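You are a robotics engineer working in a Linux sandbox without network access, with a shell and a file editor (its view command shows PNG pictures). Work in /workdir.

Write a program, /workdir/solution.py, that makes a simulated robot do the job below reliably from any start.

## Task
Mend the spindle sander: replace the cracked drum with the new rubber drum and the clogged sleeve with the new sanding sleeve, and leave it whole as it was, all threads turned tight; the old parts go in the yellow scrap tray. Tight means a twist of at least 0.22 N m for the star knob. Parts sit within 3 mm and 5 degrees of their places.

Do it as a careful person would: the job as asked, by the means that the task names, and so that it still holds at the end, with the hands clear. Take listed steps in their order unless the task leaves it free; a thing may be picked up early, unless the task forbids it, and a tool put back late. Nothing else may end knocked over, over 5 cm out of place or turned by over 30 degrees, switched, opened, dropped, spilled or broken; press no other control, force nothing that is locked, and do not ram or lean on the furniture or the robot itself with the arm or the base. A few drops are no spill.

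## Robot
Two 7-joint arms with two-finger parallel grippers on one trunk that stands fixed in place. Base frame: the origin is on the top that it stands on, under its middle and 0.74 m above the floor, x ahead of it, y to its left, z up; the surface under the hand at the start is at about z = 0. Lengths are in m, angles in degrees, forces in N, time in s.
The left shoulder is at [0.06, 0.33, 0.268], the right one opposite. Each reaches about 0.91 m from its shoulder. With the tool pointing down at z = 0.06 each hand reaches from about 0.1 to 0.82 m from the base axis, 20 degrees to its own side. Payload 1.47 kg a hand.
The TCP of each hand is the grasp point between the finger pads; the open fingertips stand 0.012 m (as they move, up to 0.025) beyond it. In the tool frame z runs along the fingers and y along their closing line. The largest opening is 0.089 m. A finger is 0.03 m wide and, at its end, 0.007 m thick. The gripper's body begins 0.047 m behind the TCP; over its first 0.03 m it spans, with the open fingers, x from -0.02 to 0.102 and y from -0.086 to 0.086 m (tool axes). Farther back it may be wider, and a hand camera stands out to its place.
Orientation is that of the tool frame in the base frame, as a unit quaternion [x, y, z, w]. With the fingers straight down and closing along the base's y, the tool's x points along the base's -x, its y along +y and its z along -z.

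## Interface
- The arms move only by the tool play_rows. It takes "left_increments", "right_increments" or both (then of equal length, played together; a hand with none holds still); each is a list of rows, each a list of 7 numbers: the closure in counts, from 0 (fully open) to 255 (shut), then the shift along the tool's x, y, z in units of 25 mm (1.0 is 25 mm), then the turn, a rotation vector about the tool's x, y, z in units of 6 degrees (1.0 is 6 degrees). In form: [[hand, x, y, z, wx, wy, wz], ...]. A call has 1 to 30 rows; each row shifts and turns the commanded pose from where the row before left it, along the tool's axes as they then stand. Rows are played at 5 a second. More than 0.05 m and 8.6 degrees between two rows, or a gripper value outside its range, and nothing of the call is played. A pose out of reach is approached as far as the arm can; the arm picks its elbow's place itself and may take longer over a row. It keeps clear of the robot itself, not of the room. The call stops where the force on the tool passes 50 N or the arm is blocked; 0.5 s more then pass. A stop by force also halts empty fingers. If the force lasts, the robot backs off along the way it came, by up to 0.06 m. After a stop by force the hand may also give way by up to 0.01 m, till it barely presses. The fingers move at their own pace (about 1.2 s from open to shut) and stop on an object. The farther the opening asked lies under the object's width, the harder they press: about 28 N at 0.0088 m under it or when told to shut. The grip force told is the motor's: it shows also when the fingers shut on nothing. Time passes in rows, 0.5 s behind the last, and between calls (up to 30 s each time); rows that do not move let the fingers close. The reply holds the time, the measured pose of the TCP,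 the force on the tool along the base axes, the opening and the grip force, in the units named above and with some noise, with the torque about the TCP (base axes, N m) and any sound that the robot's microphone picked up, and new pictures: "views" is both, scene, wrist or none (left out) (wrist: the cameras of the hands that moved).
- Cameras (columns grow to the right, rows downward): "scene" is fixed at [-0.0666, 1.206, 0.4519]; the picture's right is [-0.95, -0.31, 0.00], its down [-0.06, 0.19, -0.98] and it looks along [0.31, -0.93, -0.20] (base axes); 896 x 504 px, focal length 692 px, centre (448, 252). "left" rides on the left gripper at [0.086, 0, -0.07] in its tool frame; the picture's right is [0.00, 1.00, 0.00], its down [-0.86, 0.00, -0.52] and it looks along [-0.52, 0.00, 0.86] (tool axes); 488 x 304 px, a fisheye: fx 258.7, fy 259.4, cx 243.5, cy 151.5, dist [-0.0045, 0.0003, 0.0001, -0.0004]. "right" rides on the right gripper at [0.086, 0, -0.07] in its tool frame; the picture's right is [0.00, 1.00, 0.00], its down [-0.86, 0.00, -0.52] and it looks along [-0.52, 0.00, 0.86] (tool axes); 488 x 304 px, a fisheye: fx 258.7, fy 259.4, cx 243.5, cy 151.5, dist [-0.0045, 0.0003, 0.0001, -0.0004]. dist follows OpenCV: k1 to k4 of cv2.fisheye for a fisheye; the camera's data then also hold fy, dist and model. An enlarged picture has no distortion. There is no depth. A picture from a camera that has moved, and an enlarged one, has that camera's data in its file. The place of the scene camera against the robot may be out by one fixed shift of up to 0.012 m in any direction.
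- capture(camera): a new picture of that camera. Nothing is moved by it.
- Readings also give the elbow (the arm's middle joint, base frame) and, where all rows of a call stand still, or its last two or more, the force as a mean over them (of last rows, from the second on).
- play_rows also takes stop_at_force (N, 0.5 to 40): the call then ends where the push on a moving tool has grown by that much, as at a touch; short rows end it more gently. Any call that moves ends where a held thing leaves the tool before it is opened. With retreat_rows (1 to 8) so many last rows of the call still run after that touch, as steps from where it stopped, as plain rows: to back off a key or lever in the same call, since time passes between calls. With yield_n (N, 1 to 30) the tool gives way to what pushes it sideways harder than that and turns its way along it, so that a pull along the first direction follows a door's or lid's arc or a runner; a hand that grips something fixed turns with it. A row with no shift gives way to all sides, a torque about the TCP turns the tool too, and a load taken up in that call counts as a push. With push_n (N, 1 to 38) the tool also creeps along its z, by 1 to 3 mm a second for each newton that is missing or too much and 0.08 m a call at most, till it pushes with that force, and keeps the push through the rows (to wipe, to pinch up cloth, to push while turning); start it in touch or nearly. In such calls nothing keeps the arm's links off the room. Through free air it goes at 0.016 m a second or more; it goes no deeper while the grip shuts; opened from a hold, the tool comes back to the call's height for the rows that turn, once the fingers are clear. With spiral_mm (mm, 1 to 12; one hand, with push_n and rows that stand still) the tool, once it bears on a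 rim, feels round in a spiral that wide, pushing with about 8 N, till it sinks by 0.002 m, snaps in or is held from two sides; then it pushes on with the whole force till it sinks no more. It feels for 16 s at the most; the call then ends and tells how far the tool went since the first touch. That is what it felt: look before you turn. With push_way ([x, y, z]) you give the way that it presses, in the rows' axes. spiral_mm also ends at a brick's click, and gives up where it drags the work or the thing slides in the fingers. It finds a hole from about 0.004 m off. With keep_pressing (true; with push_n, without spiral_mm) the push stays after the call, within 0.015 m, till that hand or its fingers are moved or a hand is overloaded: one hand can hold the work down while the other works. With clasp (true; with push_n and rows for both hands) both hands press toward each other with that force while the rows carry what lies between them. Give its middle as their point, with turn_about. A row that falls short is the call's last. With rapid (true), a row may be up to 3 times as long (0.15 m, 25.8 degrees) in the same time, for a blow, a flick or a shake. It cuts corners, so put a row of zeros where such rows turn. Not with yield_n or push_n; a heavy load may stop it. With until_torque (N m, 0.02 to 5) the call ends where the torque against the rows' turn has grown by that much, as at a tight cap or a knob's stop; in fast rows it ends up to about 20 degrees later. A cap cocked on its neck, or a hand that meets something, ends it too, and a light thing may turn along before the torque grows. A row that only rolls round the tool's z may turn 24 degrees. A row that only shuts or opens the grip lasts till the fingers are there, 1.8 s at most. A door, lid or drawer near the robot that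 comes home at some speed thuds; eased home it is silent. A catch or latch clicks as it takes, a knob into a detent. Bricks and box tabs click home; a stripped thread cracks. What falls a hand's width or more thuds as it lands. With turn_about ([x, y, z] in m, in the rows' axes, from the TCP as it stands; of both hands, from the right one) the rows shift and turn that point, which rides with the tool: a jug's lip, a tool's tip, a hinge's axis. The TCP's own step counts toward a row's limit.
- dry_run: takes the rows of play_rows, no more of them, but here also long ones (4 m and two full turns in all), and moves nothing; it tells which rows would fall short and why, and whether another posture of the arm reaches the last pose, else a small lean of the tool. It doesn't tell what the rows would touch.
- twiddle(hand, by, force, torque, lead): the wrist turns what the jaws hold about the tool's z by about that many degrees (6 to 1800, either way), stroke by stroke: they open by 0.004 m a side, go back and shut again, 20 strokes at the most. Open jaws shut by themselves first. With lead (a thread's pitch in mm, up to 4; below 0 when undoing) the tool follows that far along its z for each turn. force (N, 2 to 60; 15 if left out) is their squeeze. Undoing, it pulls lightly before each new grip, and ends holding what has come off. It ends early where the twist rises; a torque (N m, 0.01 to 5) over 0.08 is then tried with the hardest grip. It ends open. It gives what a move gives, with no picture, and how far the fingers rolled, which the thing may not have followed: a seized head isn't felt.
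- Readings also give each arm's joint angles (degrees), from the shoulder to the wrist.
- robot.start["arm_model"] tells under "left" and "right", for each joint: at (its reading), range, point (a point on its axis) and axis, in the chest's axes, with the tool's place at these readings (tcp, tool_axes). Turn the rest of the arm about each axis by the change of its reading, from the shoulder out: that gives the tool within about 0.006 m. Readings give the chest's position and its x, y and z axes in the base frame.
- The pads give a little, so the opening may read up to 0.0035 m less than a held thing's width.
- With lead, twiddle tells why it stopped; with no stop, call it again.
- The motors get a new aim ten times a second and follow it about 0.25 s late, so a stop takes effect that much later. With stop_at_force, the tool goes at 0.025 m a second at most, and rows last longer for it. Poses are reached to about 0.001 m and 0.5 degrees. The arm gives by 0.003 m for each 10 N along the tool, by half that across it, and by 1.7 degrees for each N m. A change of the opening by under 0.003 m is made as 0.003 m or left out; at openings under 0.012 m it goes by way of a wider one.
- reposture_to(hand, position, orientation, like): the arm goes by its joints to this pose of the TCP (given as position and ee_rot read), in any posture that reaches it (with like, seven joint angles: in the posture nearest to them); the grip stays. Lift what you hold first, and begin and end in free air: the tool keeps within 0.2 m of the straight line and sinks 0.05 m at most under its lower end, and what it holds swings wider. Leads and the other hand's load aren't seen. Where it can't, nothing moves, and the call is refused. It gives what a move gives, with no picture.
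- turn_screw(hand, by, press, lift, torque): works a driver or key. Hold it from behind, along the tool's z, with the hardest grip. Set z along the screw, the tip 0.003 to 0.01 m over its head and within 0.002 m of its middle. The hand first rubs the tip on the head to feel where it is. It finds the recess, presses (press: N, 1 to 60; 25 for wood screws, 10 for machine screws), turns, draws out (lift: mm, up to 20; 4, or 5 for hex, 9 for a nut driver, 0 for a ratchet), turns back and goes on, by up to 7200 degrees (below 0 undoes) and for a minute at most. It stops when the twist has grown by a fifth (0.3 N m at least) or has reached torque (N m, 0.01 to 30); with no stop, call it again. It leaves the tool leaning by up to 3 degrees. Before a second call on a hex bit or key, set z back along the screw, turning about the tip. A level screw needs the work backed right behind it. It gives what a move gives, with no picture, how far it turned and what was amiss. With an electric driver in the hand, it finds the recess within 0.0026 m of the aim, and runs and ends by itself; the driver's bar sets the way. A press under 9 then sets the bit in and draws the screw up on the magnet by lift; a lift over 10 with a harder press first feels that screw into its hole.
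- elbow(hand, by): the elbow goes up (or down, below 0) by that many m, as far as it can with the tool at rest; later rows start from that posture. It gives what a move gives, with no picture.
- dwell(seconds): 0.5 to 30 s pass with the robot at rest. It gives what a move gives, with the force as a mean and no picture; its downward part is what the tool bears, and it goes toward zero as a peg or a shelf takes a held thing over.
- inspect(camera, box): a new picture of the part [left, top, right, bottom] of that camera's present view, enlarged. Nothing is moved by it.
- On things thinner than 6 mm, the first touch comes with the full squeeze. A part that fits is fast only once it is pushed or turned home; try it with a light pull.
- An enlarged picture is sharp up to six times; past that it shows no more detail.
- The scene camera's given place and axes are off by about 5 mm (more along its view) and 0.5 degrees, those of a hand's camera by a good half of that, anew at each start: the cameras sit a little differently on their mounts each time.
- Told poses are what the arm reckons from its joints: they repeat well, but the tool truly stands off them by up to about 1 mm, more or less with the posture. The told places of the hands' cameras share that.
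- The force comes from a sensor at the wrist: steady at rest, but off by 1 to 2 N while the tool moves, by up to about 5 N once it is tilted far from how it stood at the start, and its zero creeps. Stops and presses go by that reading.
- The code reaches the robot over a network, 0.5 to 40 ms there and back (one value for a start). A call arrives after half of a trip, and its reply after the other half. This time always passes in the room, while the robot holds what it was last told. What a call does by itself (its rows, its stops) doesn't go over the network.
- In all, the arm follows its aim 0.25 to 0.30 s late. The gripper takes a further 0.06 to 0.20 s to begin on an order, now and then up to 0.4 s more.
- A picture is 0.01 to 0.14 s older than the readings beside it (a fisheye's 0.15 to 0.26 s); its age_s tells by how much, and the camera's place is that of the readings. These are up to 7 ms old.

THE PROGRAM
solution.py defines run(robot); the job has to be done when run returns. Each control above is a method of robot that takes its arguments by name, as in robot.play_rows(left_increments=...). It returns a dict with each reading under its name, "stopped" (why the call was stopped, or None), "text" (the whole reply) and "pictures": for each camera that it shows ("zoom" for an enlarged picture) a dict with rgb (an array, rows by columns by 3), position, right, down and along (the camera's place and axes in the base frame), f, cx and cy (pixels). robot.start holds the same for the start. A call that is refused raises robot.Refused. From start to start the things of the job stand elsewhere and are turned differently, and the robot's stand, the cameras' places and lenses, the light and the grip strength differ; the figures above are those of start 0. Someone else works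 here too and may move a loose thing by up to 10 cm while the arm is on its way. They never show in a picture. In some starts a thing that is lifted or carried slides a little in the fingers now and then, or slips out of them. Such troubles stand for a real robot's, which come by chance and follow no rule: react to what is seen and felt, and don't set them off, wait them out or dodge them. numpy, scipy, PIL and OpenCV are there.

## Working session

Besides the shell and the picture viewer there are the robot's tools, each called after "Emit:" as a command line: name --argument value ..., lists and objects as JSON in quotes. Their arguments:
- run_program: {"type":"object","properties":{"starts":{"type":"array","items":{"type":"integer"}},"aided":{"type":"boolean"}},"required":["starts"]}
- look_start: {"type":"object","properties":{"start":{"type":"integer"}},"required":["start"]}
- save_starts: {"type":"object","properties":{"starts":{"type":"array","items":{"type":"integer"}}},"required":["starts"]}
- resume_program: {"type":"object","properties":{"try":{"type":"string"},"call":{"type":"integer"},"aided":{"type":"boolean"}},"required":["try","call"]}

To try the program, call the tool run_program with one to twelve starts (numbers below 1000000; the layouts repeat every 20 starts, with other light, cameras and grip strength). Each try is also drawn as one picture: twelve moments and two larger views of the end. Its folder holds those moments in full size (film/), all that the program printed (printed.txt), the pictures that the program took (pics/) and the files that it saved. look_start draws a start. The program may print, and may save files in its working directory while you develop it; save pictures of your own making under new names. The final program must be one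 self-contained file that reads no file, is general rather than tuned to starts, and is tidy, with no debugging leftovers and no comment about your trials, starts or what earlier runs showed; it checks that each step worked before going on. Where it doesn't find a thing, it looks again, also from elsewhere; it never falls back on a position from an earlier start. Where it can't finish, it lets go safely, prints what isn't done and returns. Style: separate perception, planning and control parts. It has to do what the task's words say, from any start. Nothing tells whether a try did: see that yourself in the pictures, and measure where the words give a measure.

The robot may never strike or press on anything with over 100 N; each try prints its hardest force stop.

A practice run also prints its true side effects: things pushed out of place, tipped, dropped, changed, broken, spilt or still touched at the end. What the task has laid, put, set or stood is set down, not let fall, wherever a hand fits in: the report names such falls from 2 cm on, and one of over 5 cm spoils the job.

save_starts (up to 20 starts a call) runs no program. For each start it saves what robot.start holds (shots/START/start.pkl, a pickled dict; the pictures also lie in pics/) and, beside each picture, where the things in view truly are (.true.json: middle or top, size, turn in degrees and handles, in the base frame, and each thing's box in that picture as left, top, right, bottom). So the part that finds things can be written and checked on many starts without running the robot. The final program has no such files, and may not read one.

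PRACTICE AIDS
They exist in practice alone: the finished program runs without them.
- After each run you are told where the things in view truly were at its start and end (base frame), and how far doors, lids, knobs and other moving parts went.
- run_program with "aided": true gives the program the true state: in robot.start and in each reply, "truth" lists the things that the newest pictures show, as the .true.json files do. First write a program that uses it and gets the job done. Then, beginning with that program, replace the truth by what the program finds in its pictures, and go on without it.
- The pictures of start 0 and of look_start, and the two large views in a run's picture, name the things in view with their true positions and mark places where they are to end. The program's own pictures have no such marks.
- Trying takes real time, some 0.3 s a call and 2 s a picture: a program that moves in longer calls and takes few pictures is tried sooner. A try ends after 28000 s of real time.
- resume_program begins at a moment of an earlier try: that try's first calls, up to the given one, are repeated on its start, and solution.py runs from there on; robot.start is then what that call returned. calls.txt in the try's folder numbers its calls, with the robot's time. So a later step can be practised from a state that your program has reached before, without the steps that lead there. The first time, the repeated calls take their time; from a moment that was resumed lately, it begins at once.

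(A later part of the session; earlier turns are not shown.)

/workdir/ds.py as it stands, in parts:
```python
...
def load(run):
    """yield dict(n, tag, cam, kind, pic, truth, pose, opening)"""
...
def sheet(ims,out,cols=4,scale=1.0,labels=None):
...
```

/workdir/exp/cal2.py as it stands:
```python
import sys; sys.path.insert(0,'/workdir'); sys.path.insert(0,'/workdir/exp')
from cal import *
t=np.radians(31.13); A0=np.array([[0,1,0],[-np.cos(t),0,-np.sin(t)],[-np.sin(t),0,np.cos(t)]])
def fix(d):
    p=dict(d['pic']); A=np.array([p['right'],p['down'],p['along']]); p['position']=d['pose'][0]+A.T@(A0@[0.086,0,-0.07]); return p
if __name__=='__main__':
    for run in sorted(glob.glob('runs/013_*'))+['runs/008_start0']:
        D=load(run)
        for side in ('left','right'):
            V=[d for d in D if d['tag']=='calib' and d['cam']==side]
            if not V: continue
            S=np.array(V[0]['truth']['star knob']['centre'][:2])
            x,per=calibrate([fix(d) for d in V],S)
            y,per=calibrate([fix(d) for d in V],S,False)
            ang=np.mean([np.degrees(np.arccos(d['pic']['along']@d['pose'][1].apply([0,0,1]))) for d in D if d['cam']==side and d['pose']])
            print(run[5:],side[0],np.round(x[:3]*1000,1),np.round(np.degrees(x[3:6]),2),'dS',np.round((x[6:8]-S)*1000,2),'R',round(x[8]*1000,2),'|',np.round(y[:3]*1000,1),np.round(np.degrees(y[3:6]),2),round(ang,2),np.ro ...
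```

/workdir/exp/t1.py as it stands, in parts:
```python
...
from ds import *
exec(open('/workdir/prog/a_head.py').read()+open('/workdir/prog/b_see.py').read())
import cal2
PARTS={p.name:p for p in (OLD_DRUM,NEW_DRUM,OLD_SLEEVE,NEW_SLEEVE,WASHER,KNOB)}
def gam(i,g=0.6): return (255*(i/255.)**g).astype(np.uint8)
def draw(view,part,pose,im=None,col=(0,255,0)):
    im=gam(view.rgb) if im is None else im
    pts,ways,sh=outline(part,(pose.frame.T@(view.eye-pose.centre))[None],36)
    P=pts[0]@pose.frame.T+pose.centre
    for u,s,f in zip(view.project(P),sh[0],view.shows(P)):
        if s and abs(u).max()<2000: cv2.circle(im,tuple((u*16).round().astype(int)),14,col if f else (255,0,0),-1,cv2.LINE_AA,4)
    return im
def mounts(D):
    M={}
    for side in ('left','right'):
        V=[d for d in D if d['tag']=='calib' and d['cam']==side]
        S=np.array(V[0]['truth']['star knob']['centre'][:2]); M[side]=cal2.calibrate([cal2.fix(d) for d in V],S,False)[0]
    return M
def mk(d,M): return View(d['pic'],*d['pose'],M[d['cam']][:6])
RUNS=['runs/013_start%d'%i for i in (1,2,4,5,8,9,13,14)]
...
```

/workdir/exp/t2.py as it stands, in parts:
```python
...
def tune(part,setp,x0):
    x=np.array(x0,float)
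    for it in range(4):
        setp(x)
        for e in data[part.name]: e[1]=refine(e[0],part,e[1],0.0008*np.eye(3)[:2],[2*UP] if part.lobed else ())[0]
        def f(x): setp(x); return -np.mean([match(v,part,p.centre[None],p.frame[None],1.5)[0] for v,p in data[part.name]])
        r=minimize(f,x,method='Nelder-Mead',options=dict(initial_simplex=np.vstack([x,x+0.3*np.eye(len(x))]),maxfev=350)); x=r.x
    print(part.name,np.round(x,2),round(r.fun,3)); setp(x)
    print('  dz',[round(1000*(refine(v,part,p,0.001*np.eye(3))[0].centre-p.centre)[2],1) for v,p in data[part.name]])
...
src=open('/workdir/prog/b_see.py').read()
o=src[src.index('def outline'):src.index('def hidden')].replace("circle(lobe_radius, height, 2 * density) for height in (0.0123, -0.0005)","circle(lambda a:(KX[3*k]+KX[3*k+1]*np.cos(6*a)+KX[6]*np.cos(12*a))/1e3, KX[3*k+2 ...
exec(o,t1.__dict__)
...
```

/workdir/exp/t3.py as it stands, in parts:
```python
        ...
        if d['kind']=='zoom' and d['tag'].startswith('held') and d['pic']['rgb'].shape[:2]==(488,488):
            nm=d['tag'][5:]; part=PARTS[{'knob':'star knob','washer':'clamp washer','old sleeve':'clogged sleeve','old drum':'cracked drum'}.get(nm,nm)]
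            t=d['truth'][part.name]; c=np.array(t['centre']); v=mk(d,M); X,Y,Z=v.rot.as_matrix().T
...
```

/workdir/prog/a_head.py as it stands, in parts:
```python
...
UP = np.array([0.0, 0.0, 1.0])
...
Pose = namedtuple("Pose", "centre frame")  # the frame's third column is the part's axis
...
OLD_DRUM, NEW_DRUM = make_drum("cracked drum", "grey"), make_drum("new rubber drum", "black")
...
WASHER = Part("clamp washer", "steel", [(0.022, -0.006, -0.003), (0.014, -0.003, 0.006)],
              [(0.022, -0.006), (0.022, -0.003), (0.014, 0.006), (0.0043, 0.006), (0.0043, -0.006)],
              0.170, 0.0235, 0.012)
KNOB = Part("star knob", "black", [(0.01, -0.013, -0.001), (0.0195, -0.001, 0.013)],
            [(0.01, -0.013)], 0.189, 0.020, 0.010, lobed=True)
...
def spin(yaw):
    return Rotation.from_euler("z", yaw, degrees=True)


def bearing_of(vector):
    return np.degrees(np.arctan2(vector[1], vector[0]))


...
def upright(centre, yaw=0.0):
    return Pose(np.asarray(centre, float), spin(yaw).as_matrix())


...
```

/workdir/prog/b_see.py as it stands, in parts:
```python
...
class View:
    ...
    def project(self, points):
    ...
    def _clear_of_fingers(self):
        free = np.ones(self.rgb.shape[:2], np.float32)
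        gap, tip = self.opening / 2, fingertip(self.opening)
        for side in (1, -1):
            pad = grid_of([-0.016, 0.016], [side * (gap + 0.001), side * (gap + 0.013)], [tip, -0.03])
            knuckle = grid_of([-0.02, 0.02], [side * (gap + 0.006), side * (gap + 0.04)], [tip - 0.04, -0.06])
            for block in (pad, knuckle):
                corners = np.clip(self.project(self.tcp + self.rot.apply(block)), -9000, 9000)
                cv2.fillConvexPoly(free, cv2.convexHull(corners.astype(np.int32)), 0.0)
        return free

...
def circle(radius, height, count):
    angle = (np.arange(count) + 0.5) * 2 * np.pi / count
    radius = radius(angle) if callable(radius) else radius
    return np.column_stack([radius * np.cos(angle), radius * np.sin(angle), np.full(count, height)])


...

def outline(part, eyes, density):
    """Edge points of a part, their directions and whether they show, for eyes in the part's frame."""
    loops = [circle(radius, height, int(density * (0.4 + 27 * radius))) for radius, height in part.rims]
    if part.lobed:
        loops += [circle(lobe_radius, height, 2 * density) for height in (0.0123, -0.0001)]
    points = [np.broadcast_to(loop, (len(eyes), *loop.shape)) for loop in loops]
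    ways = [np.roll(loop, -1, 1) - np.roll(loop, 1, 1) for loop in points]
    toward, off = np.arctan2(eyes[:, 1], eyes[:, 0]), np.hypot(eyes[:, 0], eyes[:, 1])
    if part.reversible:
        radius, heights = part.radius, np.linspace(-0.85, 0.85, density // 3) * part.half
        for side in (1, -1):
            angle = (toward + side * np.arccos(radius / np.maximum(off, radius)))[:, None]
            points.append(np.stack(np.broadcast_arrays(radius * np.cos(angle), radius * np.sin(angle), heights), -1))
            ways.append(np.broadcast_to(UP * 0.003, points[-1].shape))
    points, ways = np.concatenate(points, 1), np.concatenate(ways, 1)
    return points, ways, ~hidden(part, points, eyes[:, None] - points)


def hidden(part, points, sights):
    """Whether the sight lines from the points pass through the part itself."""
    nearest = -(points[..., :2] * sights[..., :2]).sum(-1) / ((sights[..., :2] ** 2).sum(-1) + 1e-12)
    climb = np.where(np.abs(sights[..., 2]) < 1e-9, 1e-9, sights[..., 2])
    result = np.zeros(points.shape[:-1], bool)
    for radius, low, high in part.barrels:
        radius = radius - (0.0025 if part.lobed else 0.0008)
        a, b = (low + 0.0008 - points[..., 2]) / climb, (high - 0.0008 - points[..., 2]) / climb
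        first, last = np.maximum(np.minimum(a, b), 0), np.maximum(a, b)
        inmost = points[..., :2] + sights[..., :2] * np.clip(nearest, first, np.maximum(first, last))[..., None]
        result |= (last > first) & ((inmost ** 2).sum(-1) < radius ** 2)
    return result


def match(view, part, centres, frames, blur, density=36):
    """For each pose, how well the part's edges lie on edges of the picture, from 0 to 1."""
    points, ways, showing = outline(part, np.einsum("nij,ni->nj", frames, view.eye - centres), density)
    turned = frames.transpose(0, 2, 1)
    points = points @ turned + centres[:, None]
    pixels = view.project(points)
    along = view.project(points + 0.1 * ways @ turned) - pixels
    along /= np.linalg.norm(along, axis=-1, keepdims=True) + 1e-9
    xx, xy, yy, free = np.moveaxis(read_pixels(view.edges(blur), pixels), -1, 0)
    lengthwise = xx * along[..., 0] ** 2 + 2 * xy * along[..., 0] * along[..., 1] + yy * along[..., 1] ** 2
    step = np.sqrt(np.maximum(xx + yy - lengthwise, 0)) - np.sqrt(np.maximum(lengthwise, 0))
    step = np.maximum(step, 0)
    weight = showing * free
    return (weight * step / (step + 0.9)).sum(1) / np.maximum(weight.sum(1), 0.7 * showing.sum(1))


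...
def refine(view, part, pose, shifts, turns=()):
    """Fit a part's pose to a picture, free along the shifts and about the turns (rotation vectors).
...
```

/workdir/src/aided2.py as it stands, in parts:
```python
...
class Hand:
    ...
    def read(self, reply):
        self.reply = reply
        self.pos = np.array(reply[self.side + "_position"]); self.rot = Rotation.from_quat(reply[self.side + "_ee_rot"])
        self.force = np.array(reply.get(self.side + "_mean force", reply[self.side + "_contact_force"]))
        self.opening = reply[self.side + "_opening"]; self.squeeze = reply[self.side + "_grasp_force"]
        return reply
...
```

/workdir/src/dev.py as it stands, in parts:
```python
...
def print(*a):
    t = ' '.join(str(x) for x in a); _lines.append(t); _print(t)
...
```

View /workdir/pics/m.png

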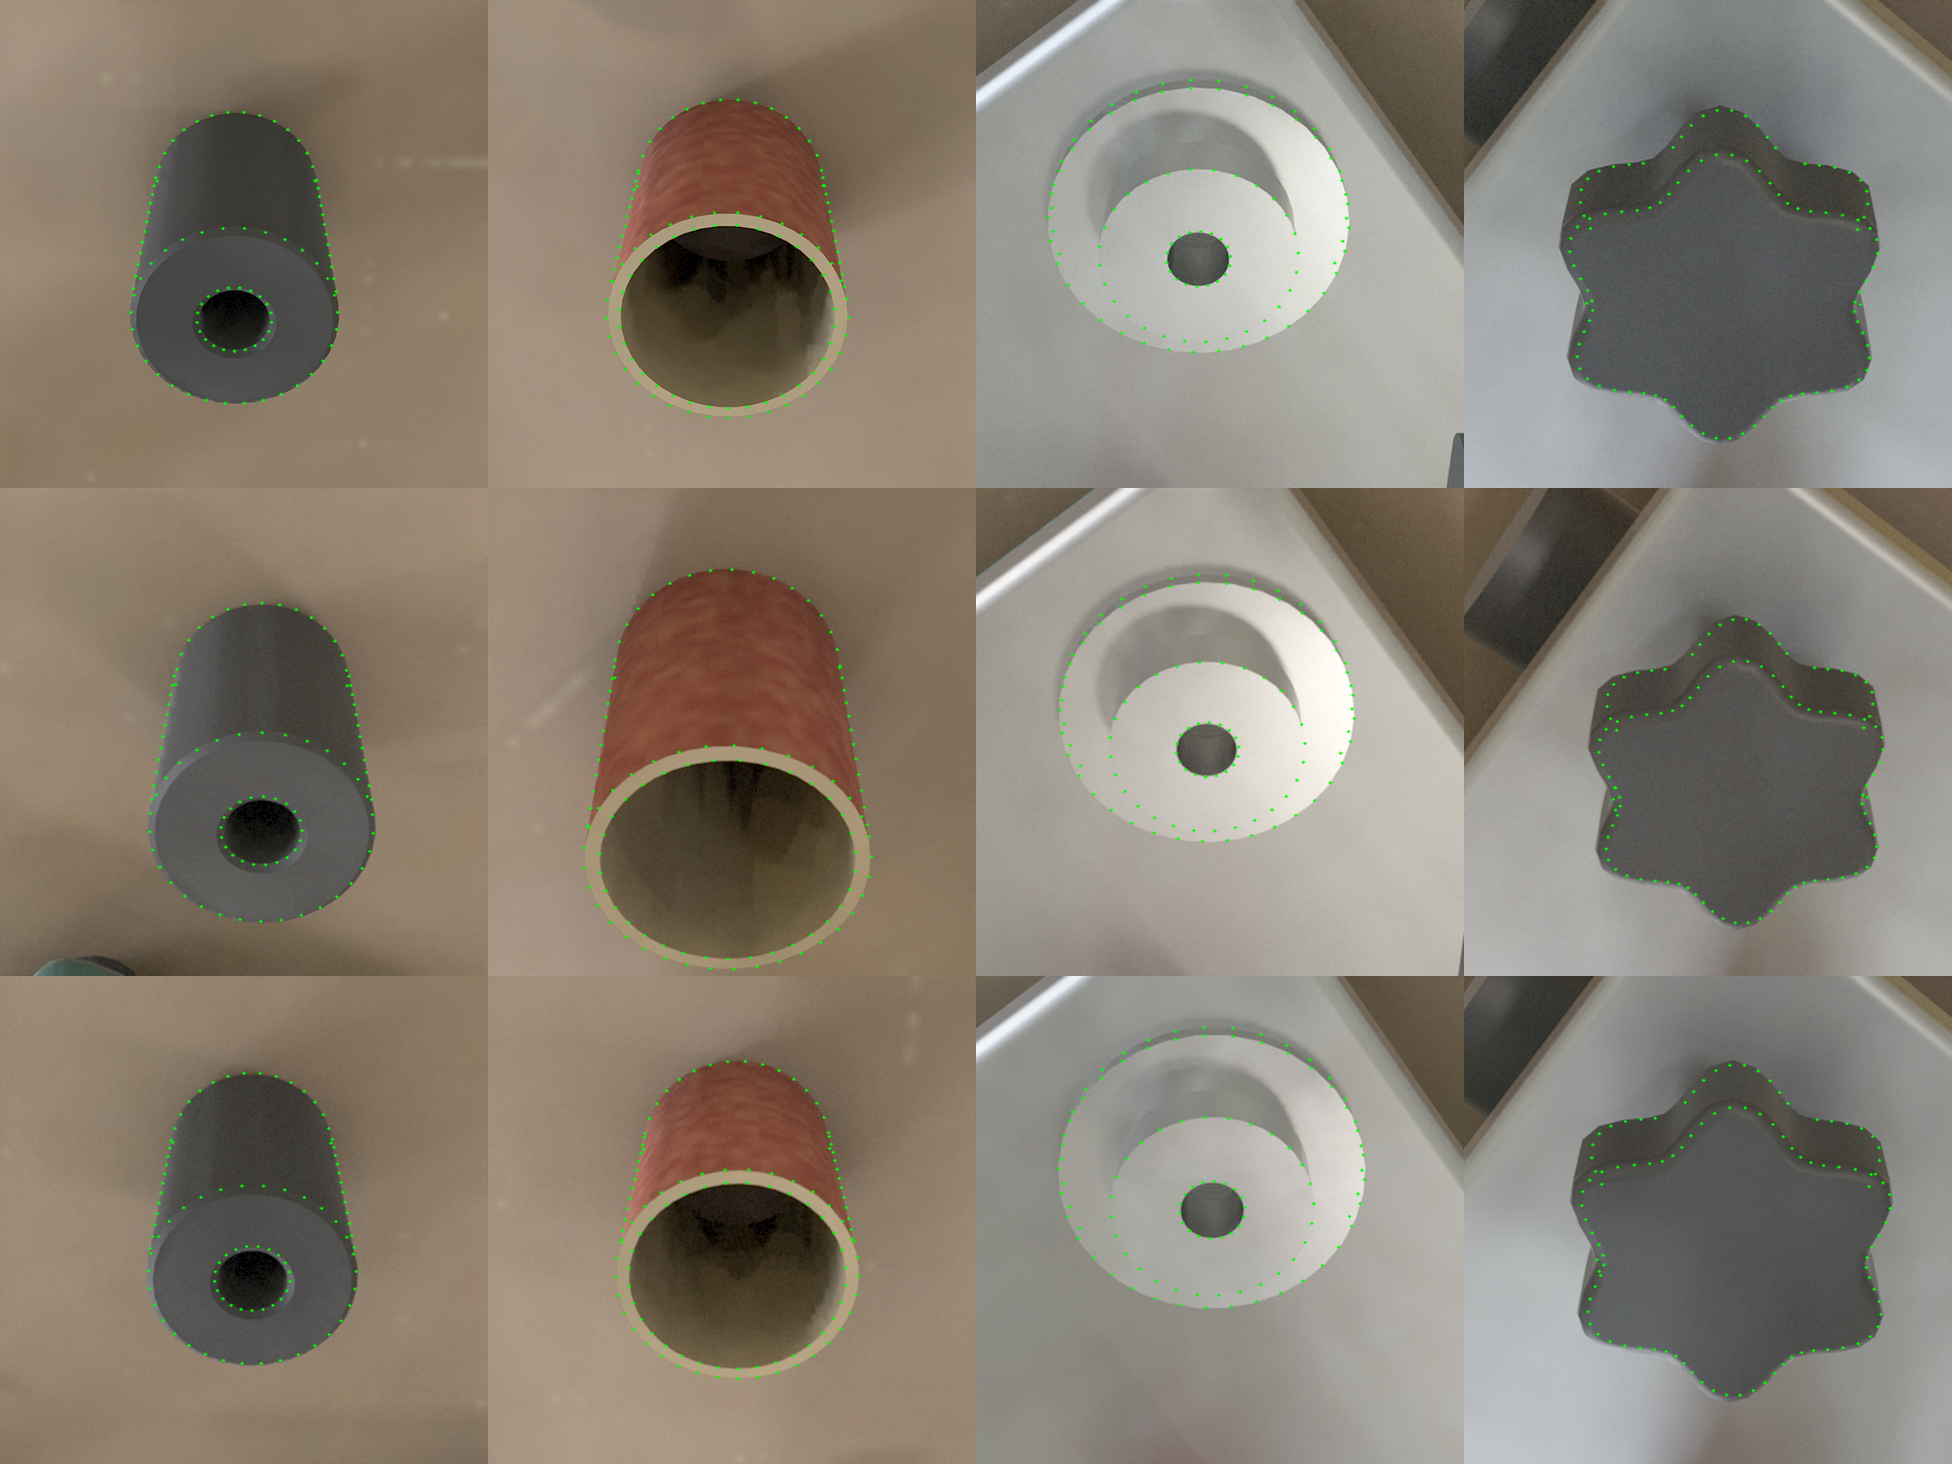

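```bash
cd /workdir; python3 exp/t3.py | sort -k2,3 -s | awk 'NR%2==0' | cut -c1-110
```

```text
_start1 clamp washer   [-0.7  0.4  1. ] lean -3.1 0 0.64 col 1.0 e-dS [-0. -1.]
_start2 clamp washer   [-1.9  0.5  1.4] lean -3.2 0 0.67 col 1.0 e-dS [ 0. -2.]
_start2 clamp washer   [-0.4 -0.5 -0.6] lean -1.7 0 0.71 col 1.0 e-dS [ 0.2 -0.1]
_start4 clamp washer   [-0.1  0.4 -0.6] lean -1.7 0 0.63 col 1.0 e-dS [ 0.1 -0.1]
_start5 clamp washer   [-2.8 -0.9  2.8] lean -3.7 0 0.64 col 1.0 e-dS [-2.2 -2.9]
_start5 clamp washer   [-1.5 -1.   1.5] lean -3.5 0 0.69 col 1.0 e-dS [-1.6 -1.7]
_start8 clamp washer   [-0.8  0.5  1.6] lean -2.7 0 0.66 col 1.0 e-dS [-0.9 -0.7]
_start9 clamp washer   [-0.5 -0.5  0.7] lean -2.9 0 0.72 col 1.0 e-dS [-0.1 -0.9]
_start9 clamp washer   [ 0.1 -0.6 -0.7] lean -2.7 0 0.75 col 1.0 e-dS [ 0.1 -0.3]
start13 clamp washer   [-0.5  0.1  0.3] lean -1.8 0 0.66 col 1.0 e-dS [-0.2 -0.6]
start14 clamp washer   [-0.9 -0.7  0.8] lean -2.9 0 0.71 col 1.0 e-dS [-0.7 -0.4]
_start1 clogged sleeve [-0.4  0.3  0.6] lean 0.0 0 0.73 col 1.0 e-dS [ 0.1 -0.7]
_start2 clogged sleeve [-1.4 -0.5  0.6] lean -0.1 0 0.71 col 1.0 e-dS [-0.5 -0.9]
_start4 clogged sleeve [-0.5  0.5  0.2] lean 0.1 0 0.72 col 1.0 e-dS [ 0.1 -0.4]
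_start5 clogged sleeve [ 0.1 -0.3  0.2] lean 0.1 0 0.73 col 1.0 e-dS [-0.3 -0.7]
_start8 clogged sleeve [-0.1  0.4  0.6] lean 0.0 0 0.74 col 1.0 e-dS [-0.6 -0.1]
_start9 clogged sleeve [-0.6 -0.6  0.7] lean -0.1 0 0.7 col 1.0 e-dS [-0.3 -0.9]
start13 clogged sleeve [-0.9 -0.5  0.4] lean 0.1 0 0.74 col 1.0 e-dS [-0.8 -0.7]
start14 clogged sleeve [-1.1 -0.5 -0.3] lean -0.0 0 0.75 col 1.0 e-dS [-0.6 -0.6]
_start1 cracked drum   [ 0.2 -0.   0.1] lean -0.5 0 0.65 col 1.0 e-dS [0.2 0. ]
_start2 cracked drum   [-0.2 -0.4 -0.2] lean -0.5 0 0.66 col 0.92 e-dS [ 0.4 -0. ]
_start4 cracked drum   [-0.7  0.8  0.1] lean -0.7 0 0.63 col 1.0 e-dS [ 0.3 -0.7]
_start5 cracked drum   [ 0.7 -0.4  0.4] lean -0.5 0 0.7 col 1.0 e-dS [-0.1 -0.1]
_start8 cracked drum   [0.  0.6 0.1] lean -0.8 0 0.72 col 1.0 e-dS [-0.4 -0.1]
_start9 cracked drum   [ 0.5 -0.7 -0.3] lean -0.9 0 0.66 col 1.0 e-dS [0.2 0.1]
start13 cracked drum   [ 0.1 -0.5  0. ] lean -0.4 0 0.63 col 1.0 e-dS [-0.4  0.2]
start14 cracked drum   [-0.5 -0.8 -0. ] lean -0.7 0 0.69 col 1.0 e-dS [-0.7  0.1]
_start1 new rubber dru [-2.4 -0.6  3.1] lean 0.0 0 0.62 col 1.0 e-dS [-3.1  0.2]
_start2 new rubber dru [-1.8 -0.7  0.6] lean -0.7 0 0.6 col 1.0 e-dS [-1.4 -0.4]
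_start4 new rubber dru [-2.1 -0.   1.3] lean -0.1 0 0.66 col 1.0 e-dS [-2.3 -0.3]
_start5 new rubber dru [-3.7 -0.2  3.2] lean 2.0 0 0.61 col 1.0 e-dS [-1.  -3.8]
_start8 new rubber dru [-3.  -0.7  2.2] lean -0.3 0 0.65 col 1.0 e-dS [-2.5 -0.1]
_start9 new rubber dru [-4.4 -0.   5.7] lean 3.3 0 0.58 col 1.0 e-dS [ 4.5 -1.4]
start13 new rubber dru [-1.5 -0.6  0.3] lean -1.0 0 0.7 col 1.0 e-dS [-0.8  1.6]
start14 new rubber dru [-13.5 -31.6  13.4] lean 12.9 26 0.33 col 0.2 e-dS [-9.3 34.2]
_start1 new sanding sl [-0.  -0.5  0.6] lean 0.1 0 0.77 col 1.0 e-dS [-0.2 -0.2]
_start2 new sanding sl [-0.3 -0.  -0.1] lean 0.3 0 0.77 col 1.0 e-dS [0.5 0. ]
_start4 new sanding sl [-0.2 -0.7 -1.1] lean 0.2 0 0.78 col 1.0 e-dS [0.2 0.3]
_start5 new sanding sl [-0.3 -0.2 -0.3] lean 0.0 0 0.78 col 1.0 e-dS [-0.2  0.2]
_start8 new sanding sl [-0.9  0.1  0.7] lean 0.0 0 0.76 col 1.0 e-dS [-0.   0.1]
_start9 new sanding sl [-0.3  0.6 -0.5] lean -0.0 0 0.79 col 1.0 e-dS [-0.4 -0.2]
start13 new sanding sl [-0.6 -0.5 -0.3] lean 0.6 0 0.78 col 1.0 e-dS [0.3 1. ]
_start1 star knob      [ 1.5 -0.8 -1.4] lean 1.3 0 0.56 col 0.97 e-dS [ 1.7 -0.9]
_start2 star knob      [ 4.9 -0.5 -3.2] lean 5.6 0 0.59 col 1.0 e-dS [-3.8  1.9]
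_start2 star knob      [-4.  -0.8  1. ] lean -35.7 1 0.48 col 0.98 e-dS [-2.4 -2.8]
_start4 star knob      [ 3.7 -0.1 -2.3] lean 2.0 0 0.54 col 0.86 e-dS [ 2.1 -2.6]
_start5 star knob      [-4.3  1.1  1.8] lean -37.9 1 0.49 col 1.0 e-dS [3.2 2.1]
_start5 star knob      [ 1.6  0.1 -1. ] lean 1.3 0 0.55 col 1.0 e-dS [0.8 0.4]
_start8 star knob      [ 1.  -0.2 -0.1] lean 0.6 0 0.58 col 1.0 e-dS [-0.1 -0.5]
_start9 star knob      [-3.8  1.1  2.5] lean -33.3 0 0.47 col 1.0 e-dS [3.3 2.2]
_start9 star knob      [ 2.9 -1.5 -1.8] lean 4.1 0 0.6 col 1.0 e-dS [0.5 2.6]
start13 star knob      [ 1.7 -0.1 -1.1] lean 0.7 0 0.55 col 1.0 e-dS [ 1.2 -1.4]
start14 star knob      [ 3.  -0.8 -2.7] lean 3.4 0 0.54 col 1.0 e-dS [-2.  -1.8]
```

```bash
cd /workdir; cat > exp/t4.py <<'E'
from t1 import *
ims=[]
for run in ('runs/013_start5','runs/013_start9'):
    D=load(run); M=mounts(D)
    for tag in ('held new rubber drum','held star knob','held clamp washer'):
        d=[d for d in D if d['kind']=='zoom' and d['tag']==tag][-1]
        part=PARTS[tag[5:]]; c=np.array(d['truth'][part.name]['centre']); v=mk(d,M); X,Y,Z=v.rot.as_matrix().T
        fr=spin(bearing_of(X)).as_matrix()
        p,s=refine(v,part,Pose(c,fr),[0.0006*X,0.0004*Y],[])
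        u=v.project(c).astype(int); im=draw(v,part,p,gam(v.rgb,0.45)); h=150 if 'drum' in tag else 110
        y0=int(np.clip(u[1]-h,0,488-2*h)); ims.append(cv2.resize(im[y0:y0+2*h,u[0]-h:u[0]+h],(600,600),interpolation=cv2.INTER_CUBIC))
sheet(ims,'pics/m.png',3,1)
E
python3 exp/t4.py
```

```text
(no output)
```

View /workdir/pics/m.png

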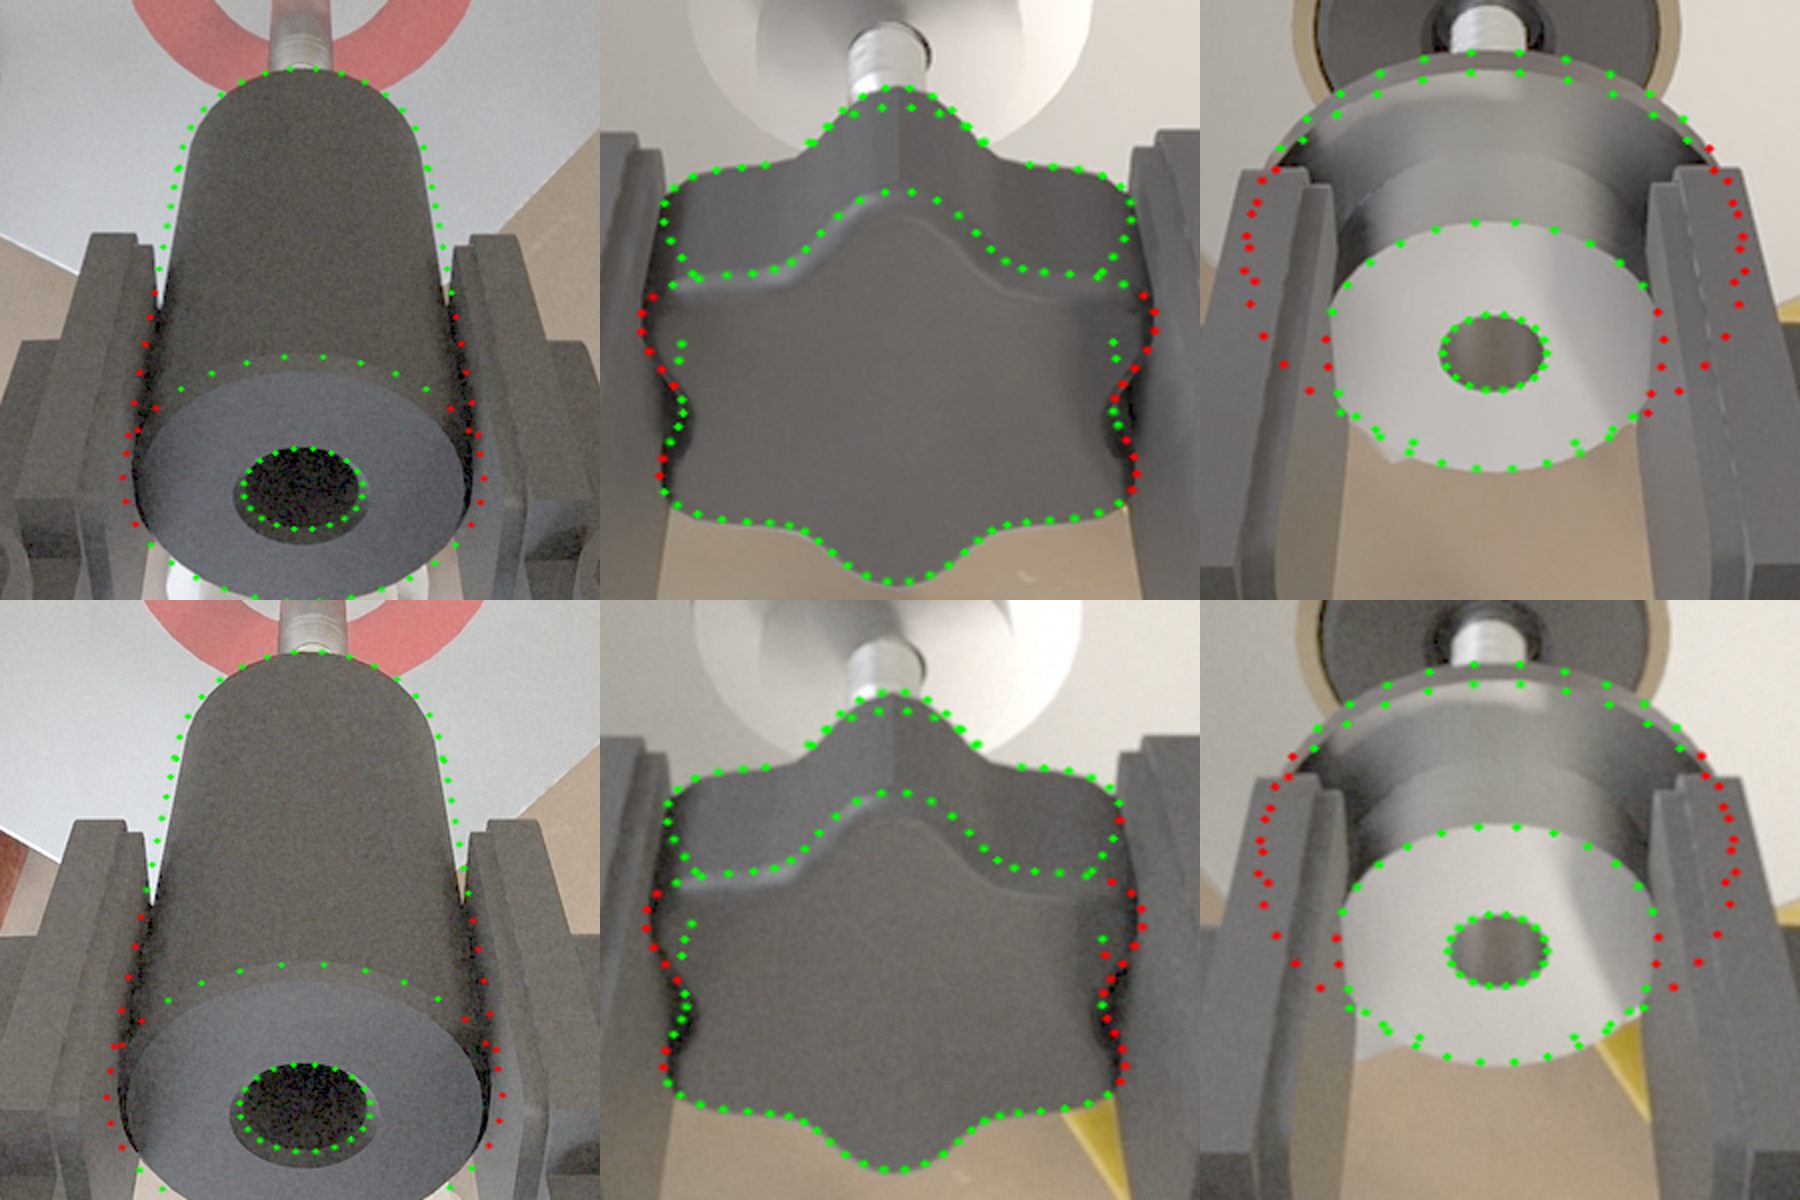

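```bash
cd /workdir; sed -i 's/outline(part, np.einsum("nij,ni->nj", frames, view.eye - centres), density)/outline(part, np.linalg.solve(frames, (view.eye - centres)[..., None])[..., 0], density)/' prog/b_see.py
cat > exp/t5.py <<'E'
from t1 import *
import t1
from scipy.optimize import minimize
data={k:[] for k in PARTS}
for run in RUNS:
    D=load(run); M=mounts(D)
    for d in D:
        if d['kind']!='zoom': continue
        nm=d['tag'][5:]; nm={'knob':'star knob','washer':'clamp washer','old sleeve':'clogged sleeve','old drum':'cracked drum'}.get(nm,nm)
        if d['tag'].startswith('near'):
            part=PARTS[nm]; t=d['truth'][part.name]; c=np.array(t['centre']); c[2]=(0.1 if c[2]>0.08 else 0)+part.half
            v=mk(d,M); data[part.name].append([v,upright(c,t['yaw'] if part.lobed else 0),0])
        if d['tag'].startswith('held') and d['pic']['rgb'].shape[:2]==(488,488) and d['truth'][nm]['tilt']<1 and d['pic']['f']>600:
            v=mk(d,M); data[nm].append([v,upright(d['truth'][nm]['centre'],bearing_of(v.rot.apply([1,0,0]))),1])
for v,p,h in data['new rubber drum']:
    if not h: continue
    def f(x): return -match(v,NEW_DRUM,(p.centre+p.frame@[x[0]/1e3,x[1]/1e3,0])[None],(p.frame@np.diag([1+x[2]/38,1+x[3]/38,1+x[4]/60]))[None],1.5)[0]
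    r=minimize(f,[0,0,0,-2,0],method='Powell'); print(v.opening,np.round(r.x,2),round(r.fun,2))
def tune(part,setp,x0):
    x=np.array(x0,float)
    for it in range(3):
        setp(x)
        for e in data[part.name]: e[1]=refine(e[0],part,e[1],0.0008*np.eye(3)[:2],[2*UP] if part.lobed else ())[0]
        def f(x): setp(x); return -np.mean([match(v,part,p.centre[None],p.frame[None],1.5)[0] for v,p,h in data[part.name]])
        r=minimize(f,x,method='Nelder-Mead',options=dict(initial_simplex=np.vstack([x,x+0.3*np.eye(len(x))]),maxfev=400)); x=r.x
    print(part.name,np.round(x,2),round(r.fun,3)); setp(x)
    o=[]
    for v,p,h in data[part.name]:
        if h:
            X,Y,Z=v.rot.as_matrix().T; q,s=refine(v,part,p,[0.003*X,0.003*Z,0.0003*Y],[4*Y]); o.append([1000*(q.centre-p.centre)@X,1000*(q.centre-p.centre)@Z,np.degrees(np.arcsin(q.frame[:,2]@np.cross(Y,UP))),100*(s-match(v,part,p.centre[None],p.frame[None],1.5)[0])])
    print('  mean',np.round(np.mean(o,0),2),'sd',np.round(np.std(o,0),2),'max',np.round(np.abs(o).max(0),2))
def sw(x): WASHER.rims=[(x[0]/1e3,x[4]/1e3),(x[0]/1e3,x[1]/1e3),(x[2]/1e3,0.006),(x[3]/1e3,x[5]/1e3),(x[3]/1e3,-0.006)]
tune(WASHER,sw,[22,-3,14,4.3,-6,6])
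src=open('/workdir/prog/b_see.py').read()
o=src[src.index('def outline'):src.index('def hidden')].replace("circle(lobe_radius, height, 2 * density) for height in (0.0123, -0.0001)","circle(lambda a:(KX[3*k]+KX[3*k+1]*np.cos(6*a)+KX[6]*np.cos(12*a))/1e3, KX[3*k+2]/1e3, 2 * density) for k in (0,1)")
exec(o,t1.__dict__)
def sk(x): t1.KX=x
tune(KNOB,sk,[19.15,2.4,12.3,19.15,2.4,-0.1,0])
E
python3 exp/t5.py
```

```text
clamp washer [22.01 -3.02 13.98  4.36 -6.2   6.08] -0.632
  mean [-0.26  0.08 -1.49  1.69] sd [0.54 0.58 1.25 1.23] max [1.09 0.89 3.12 3.65]
star knob [1.908e+01 2.430e+00 1.230e+01 1.920e+01 2.310e+00 1.000e-02 4.000e-02] -0.577
  mean [ 1.34 -1.29  1.59  0.02] sd [0.99 0.97 1.7  1.98] max [3.15 3.13 4.81 4.97]
```

```bash
cd /workdir; sed -i "s/ and d\['pic'\]\['f'\]>600/ and d['pic']['f']>400/" exp/t5.py; sed -i 's/\[side \* (gap + 0.001), side \* (gap + 0.013)\]/[side * (gap - 0.0012), side * (gap + 0.013)]/' prog/b_see.py; python3 exp/t5.py
```

```text
0.036 [ 0.64  0.66 -0.3  -2.55 -0.2 ] -0.75
0.0344 [ 0.14 -0.56  0.33 -2.48 -0.1 ] -0.73
0.0356 [-0.16  0.29  0.31 -1.96 -0.  ] -0.77
0.0356 [-0.76 -0.04  0.77 -2.06 -0.68] -0.76
0.0352 [-0.42  0.58  0.85 -2.7  -1.3 ] -0.78
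0.0357 [-0.61 -0.64  0.47 -2.19 -0.52] -0.79
0.0351 [-0.6  -0.33  0.51 -3.31 -0.  ] -0.73
clamp washer [22.04 -3.05 14.01  4.35 -6.11  6.07] -0.615
  mean [-0.43  0.15 -2.22  1.72] sd [0.63 0.67 0.66 1.53] max [2.25 2.03 3.07 4.22]
star knob [19.18  2.43 12.33 19.14  2.27 -0.03  0.06] -0.589
  mean [ 0.8  -0.85  1.68  0.54] sd [1.18 1.21 2.01 1.67] max [2.73 3.04 4.53 5.23]
```

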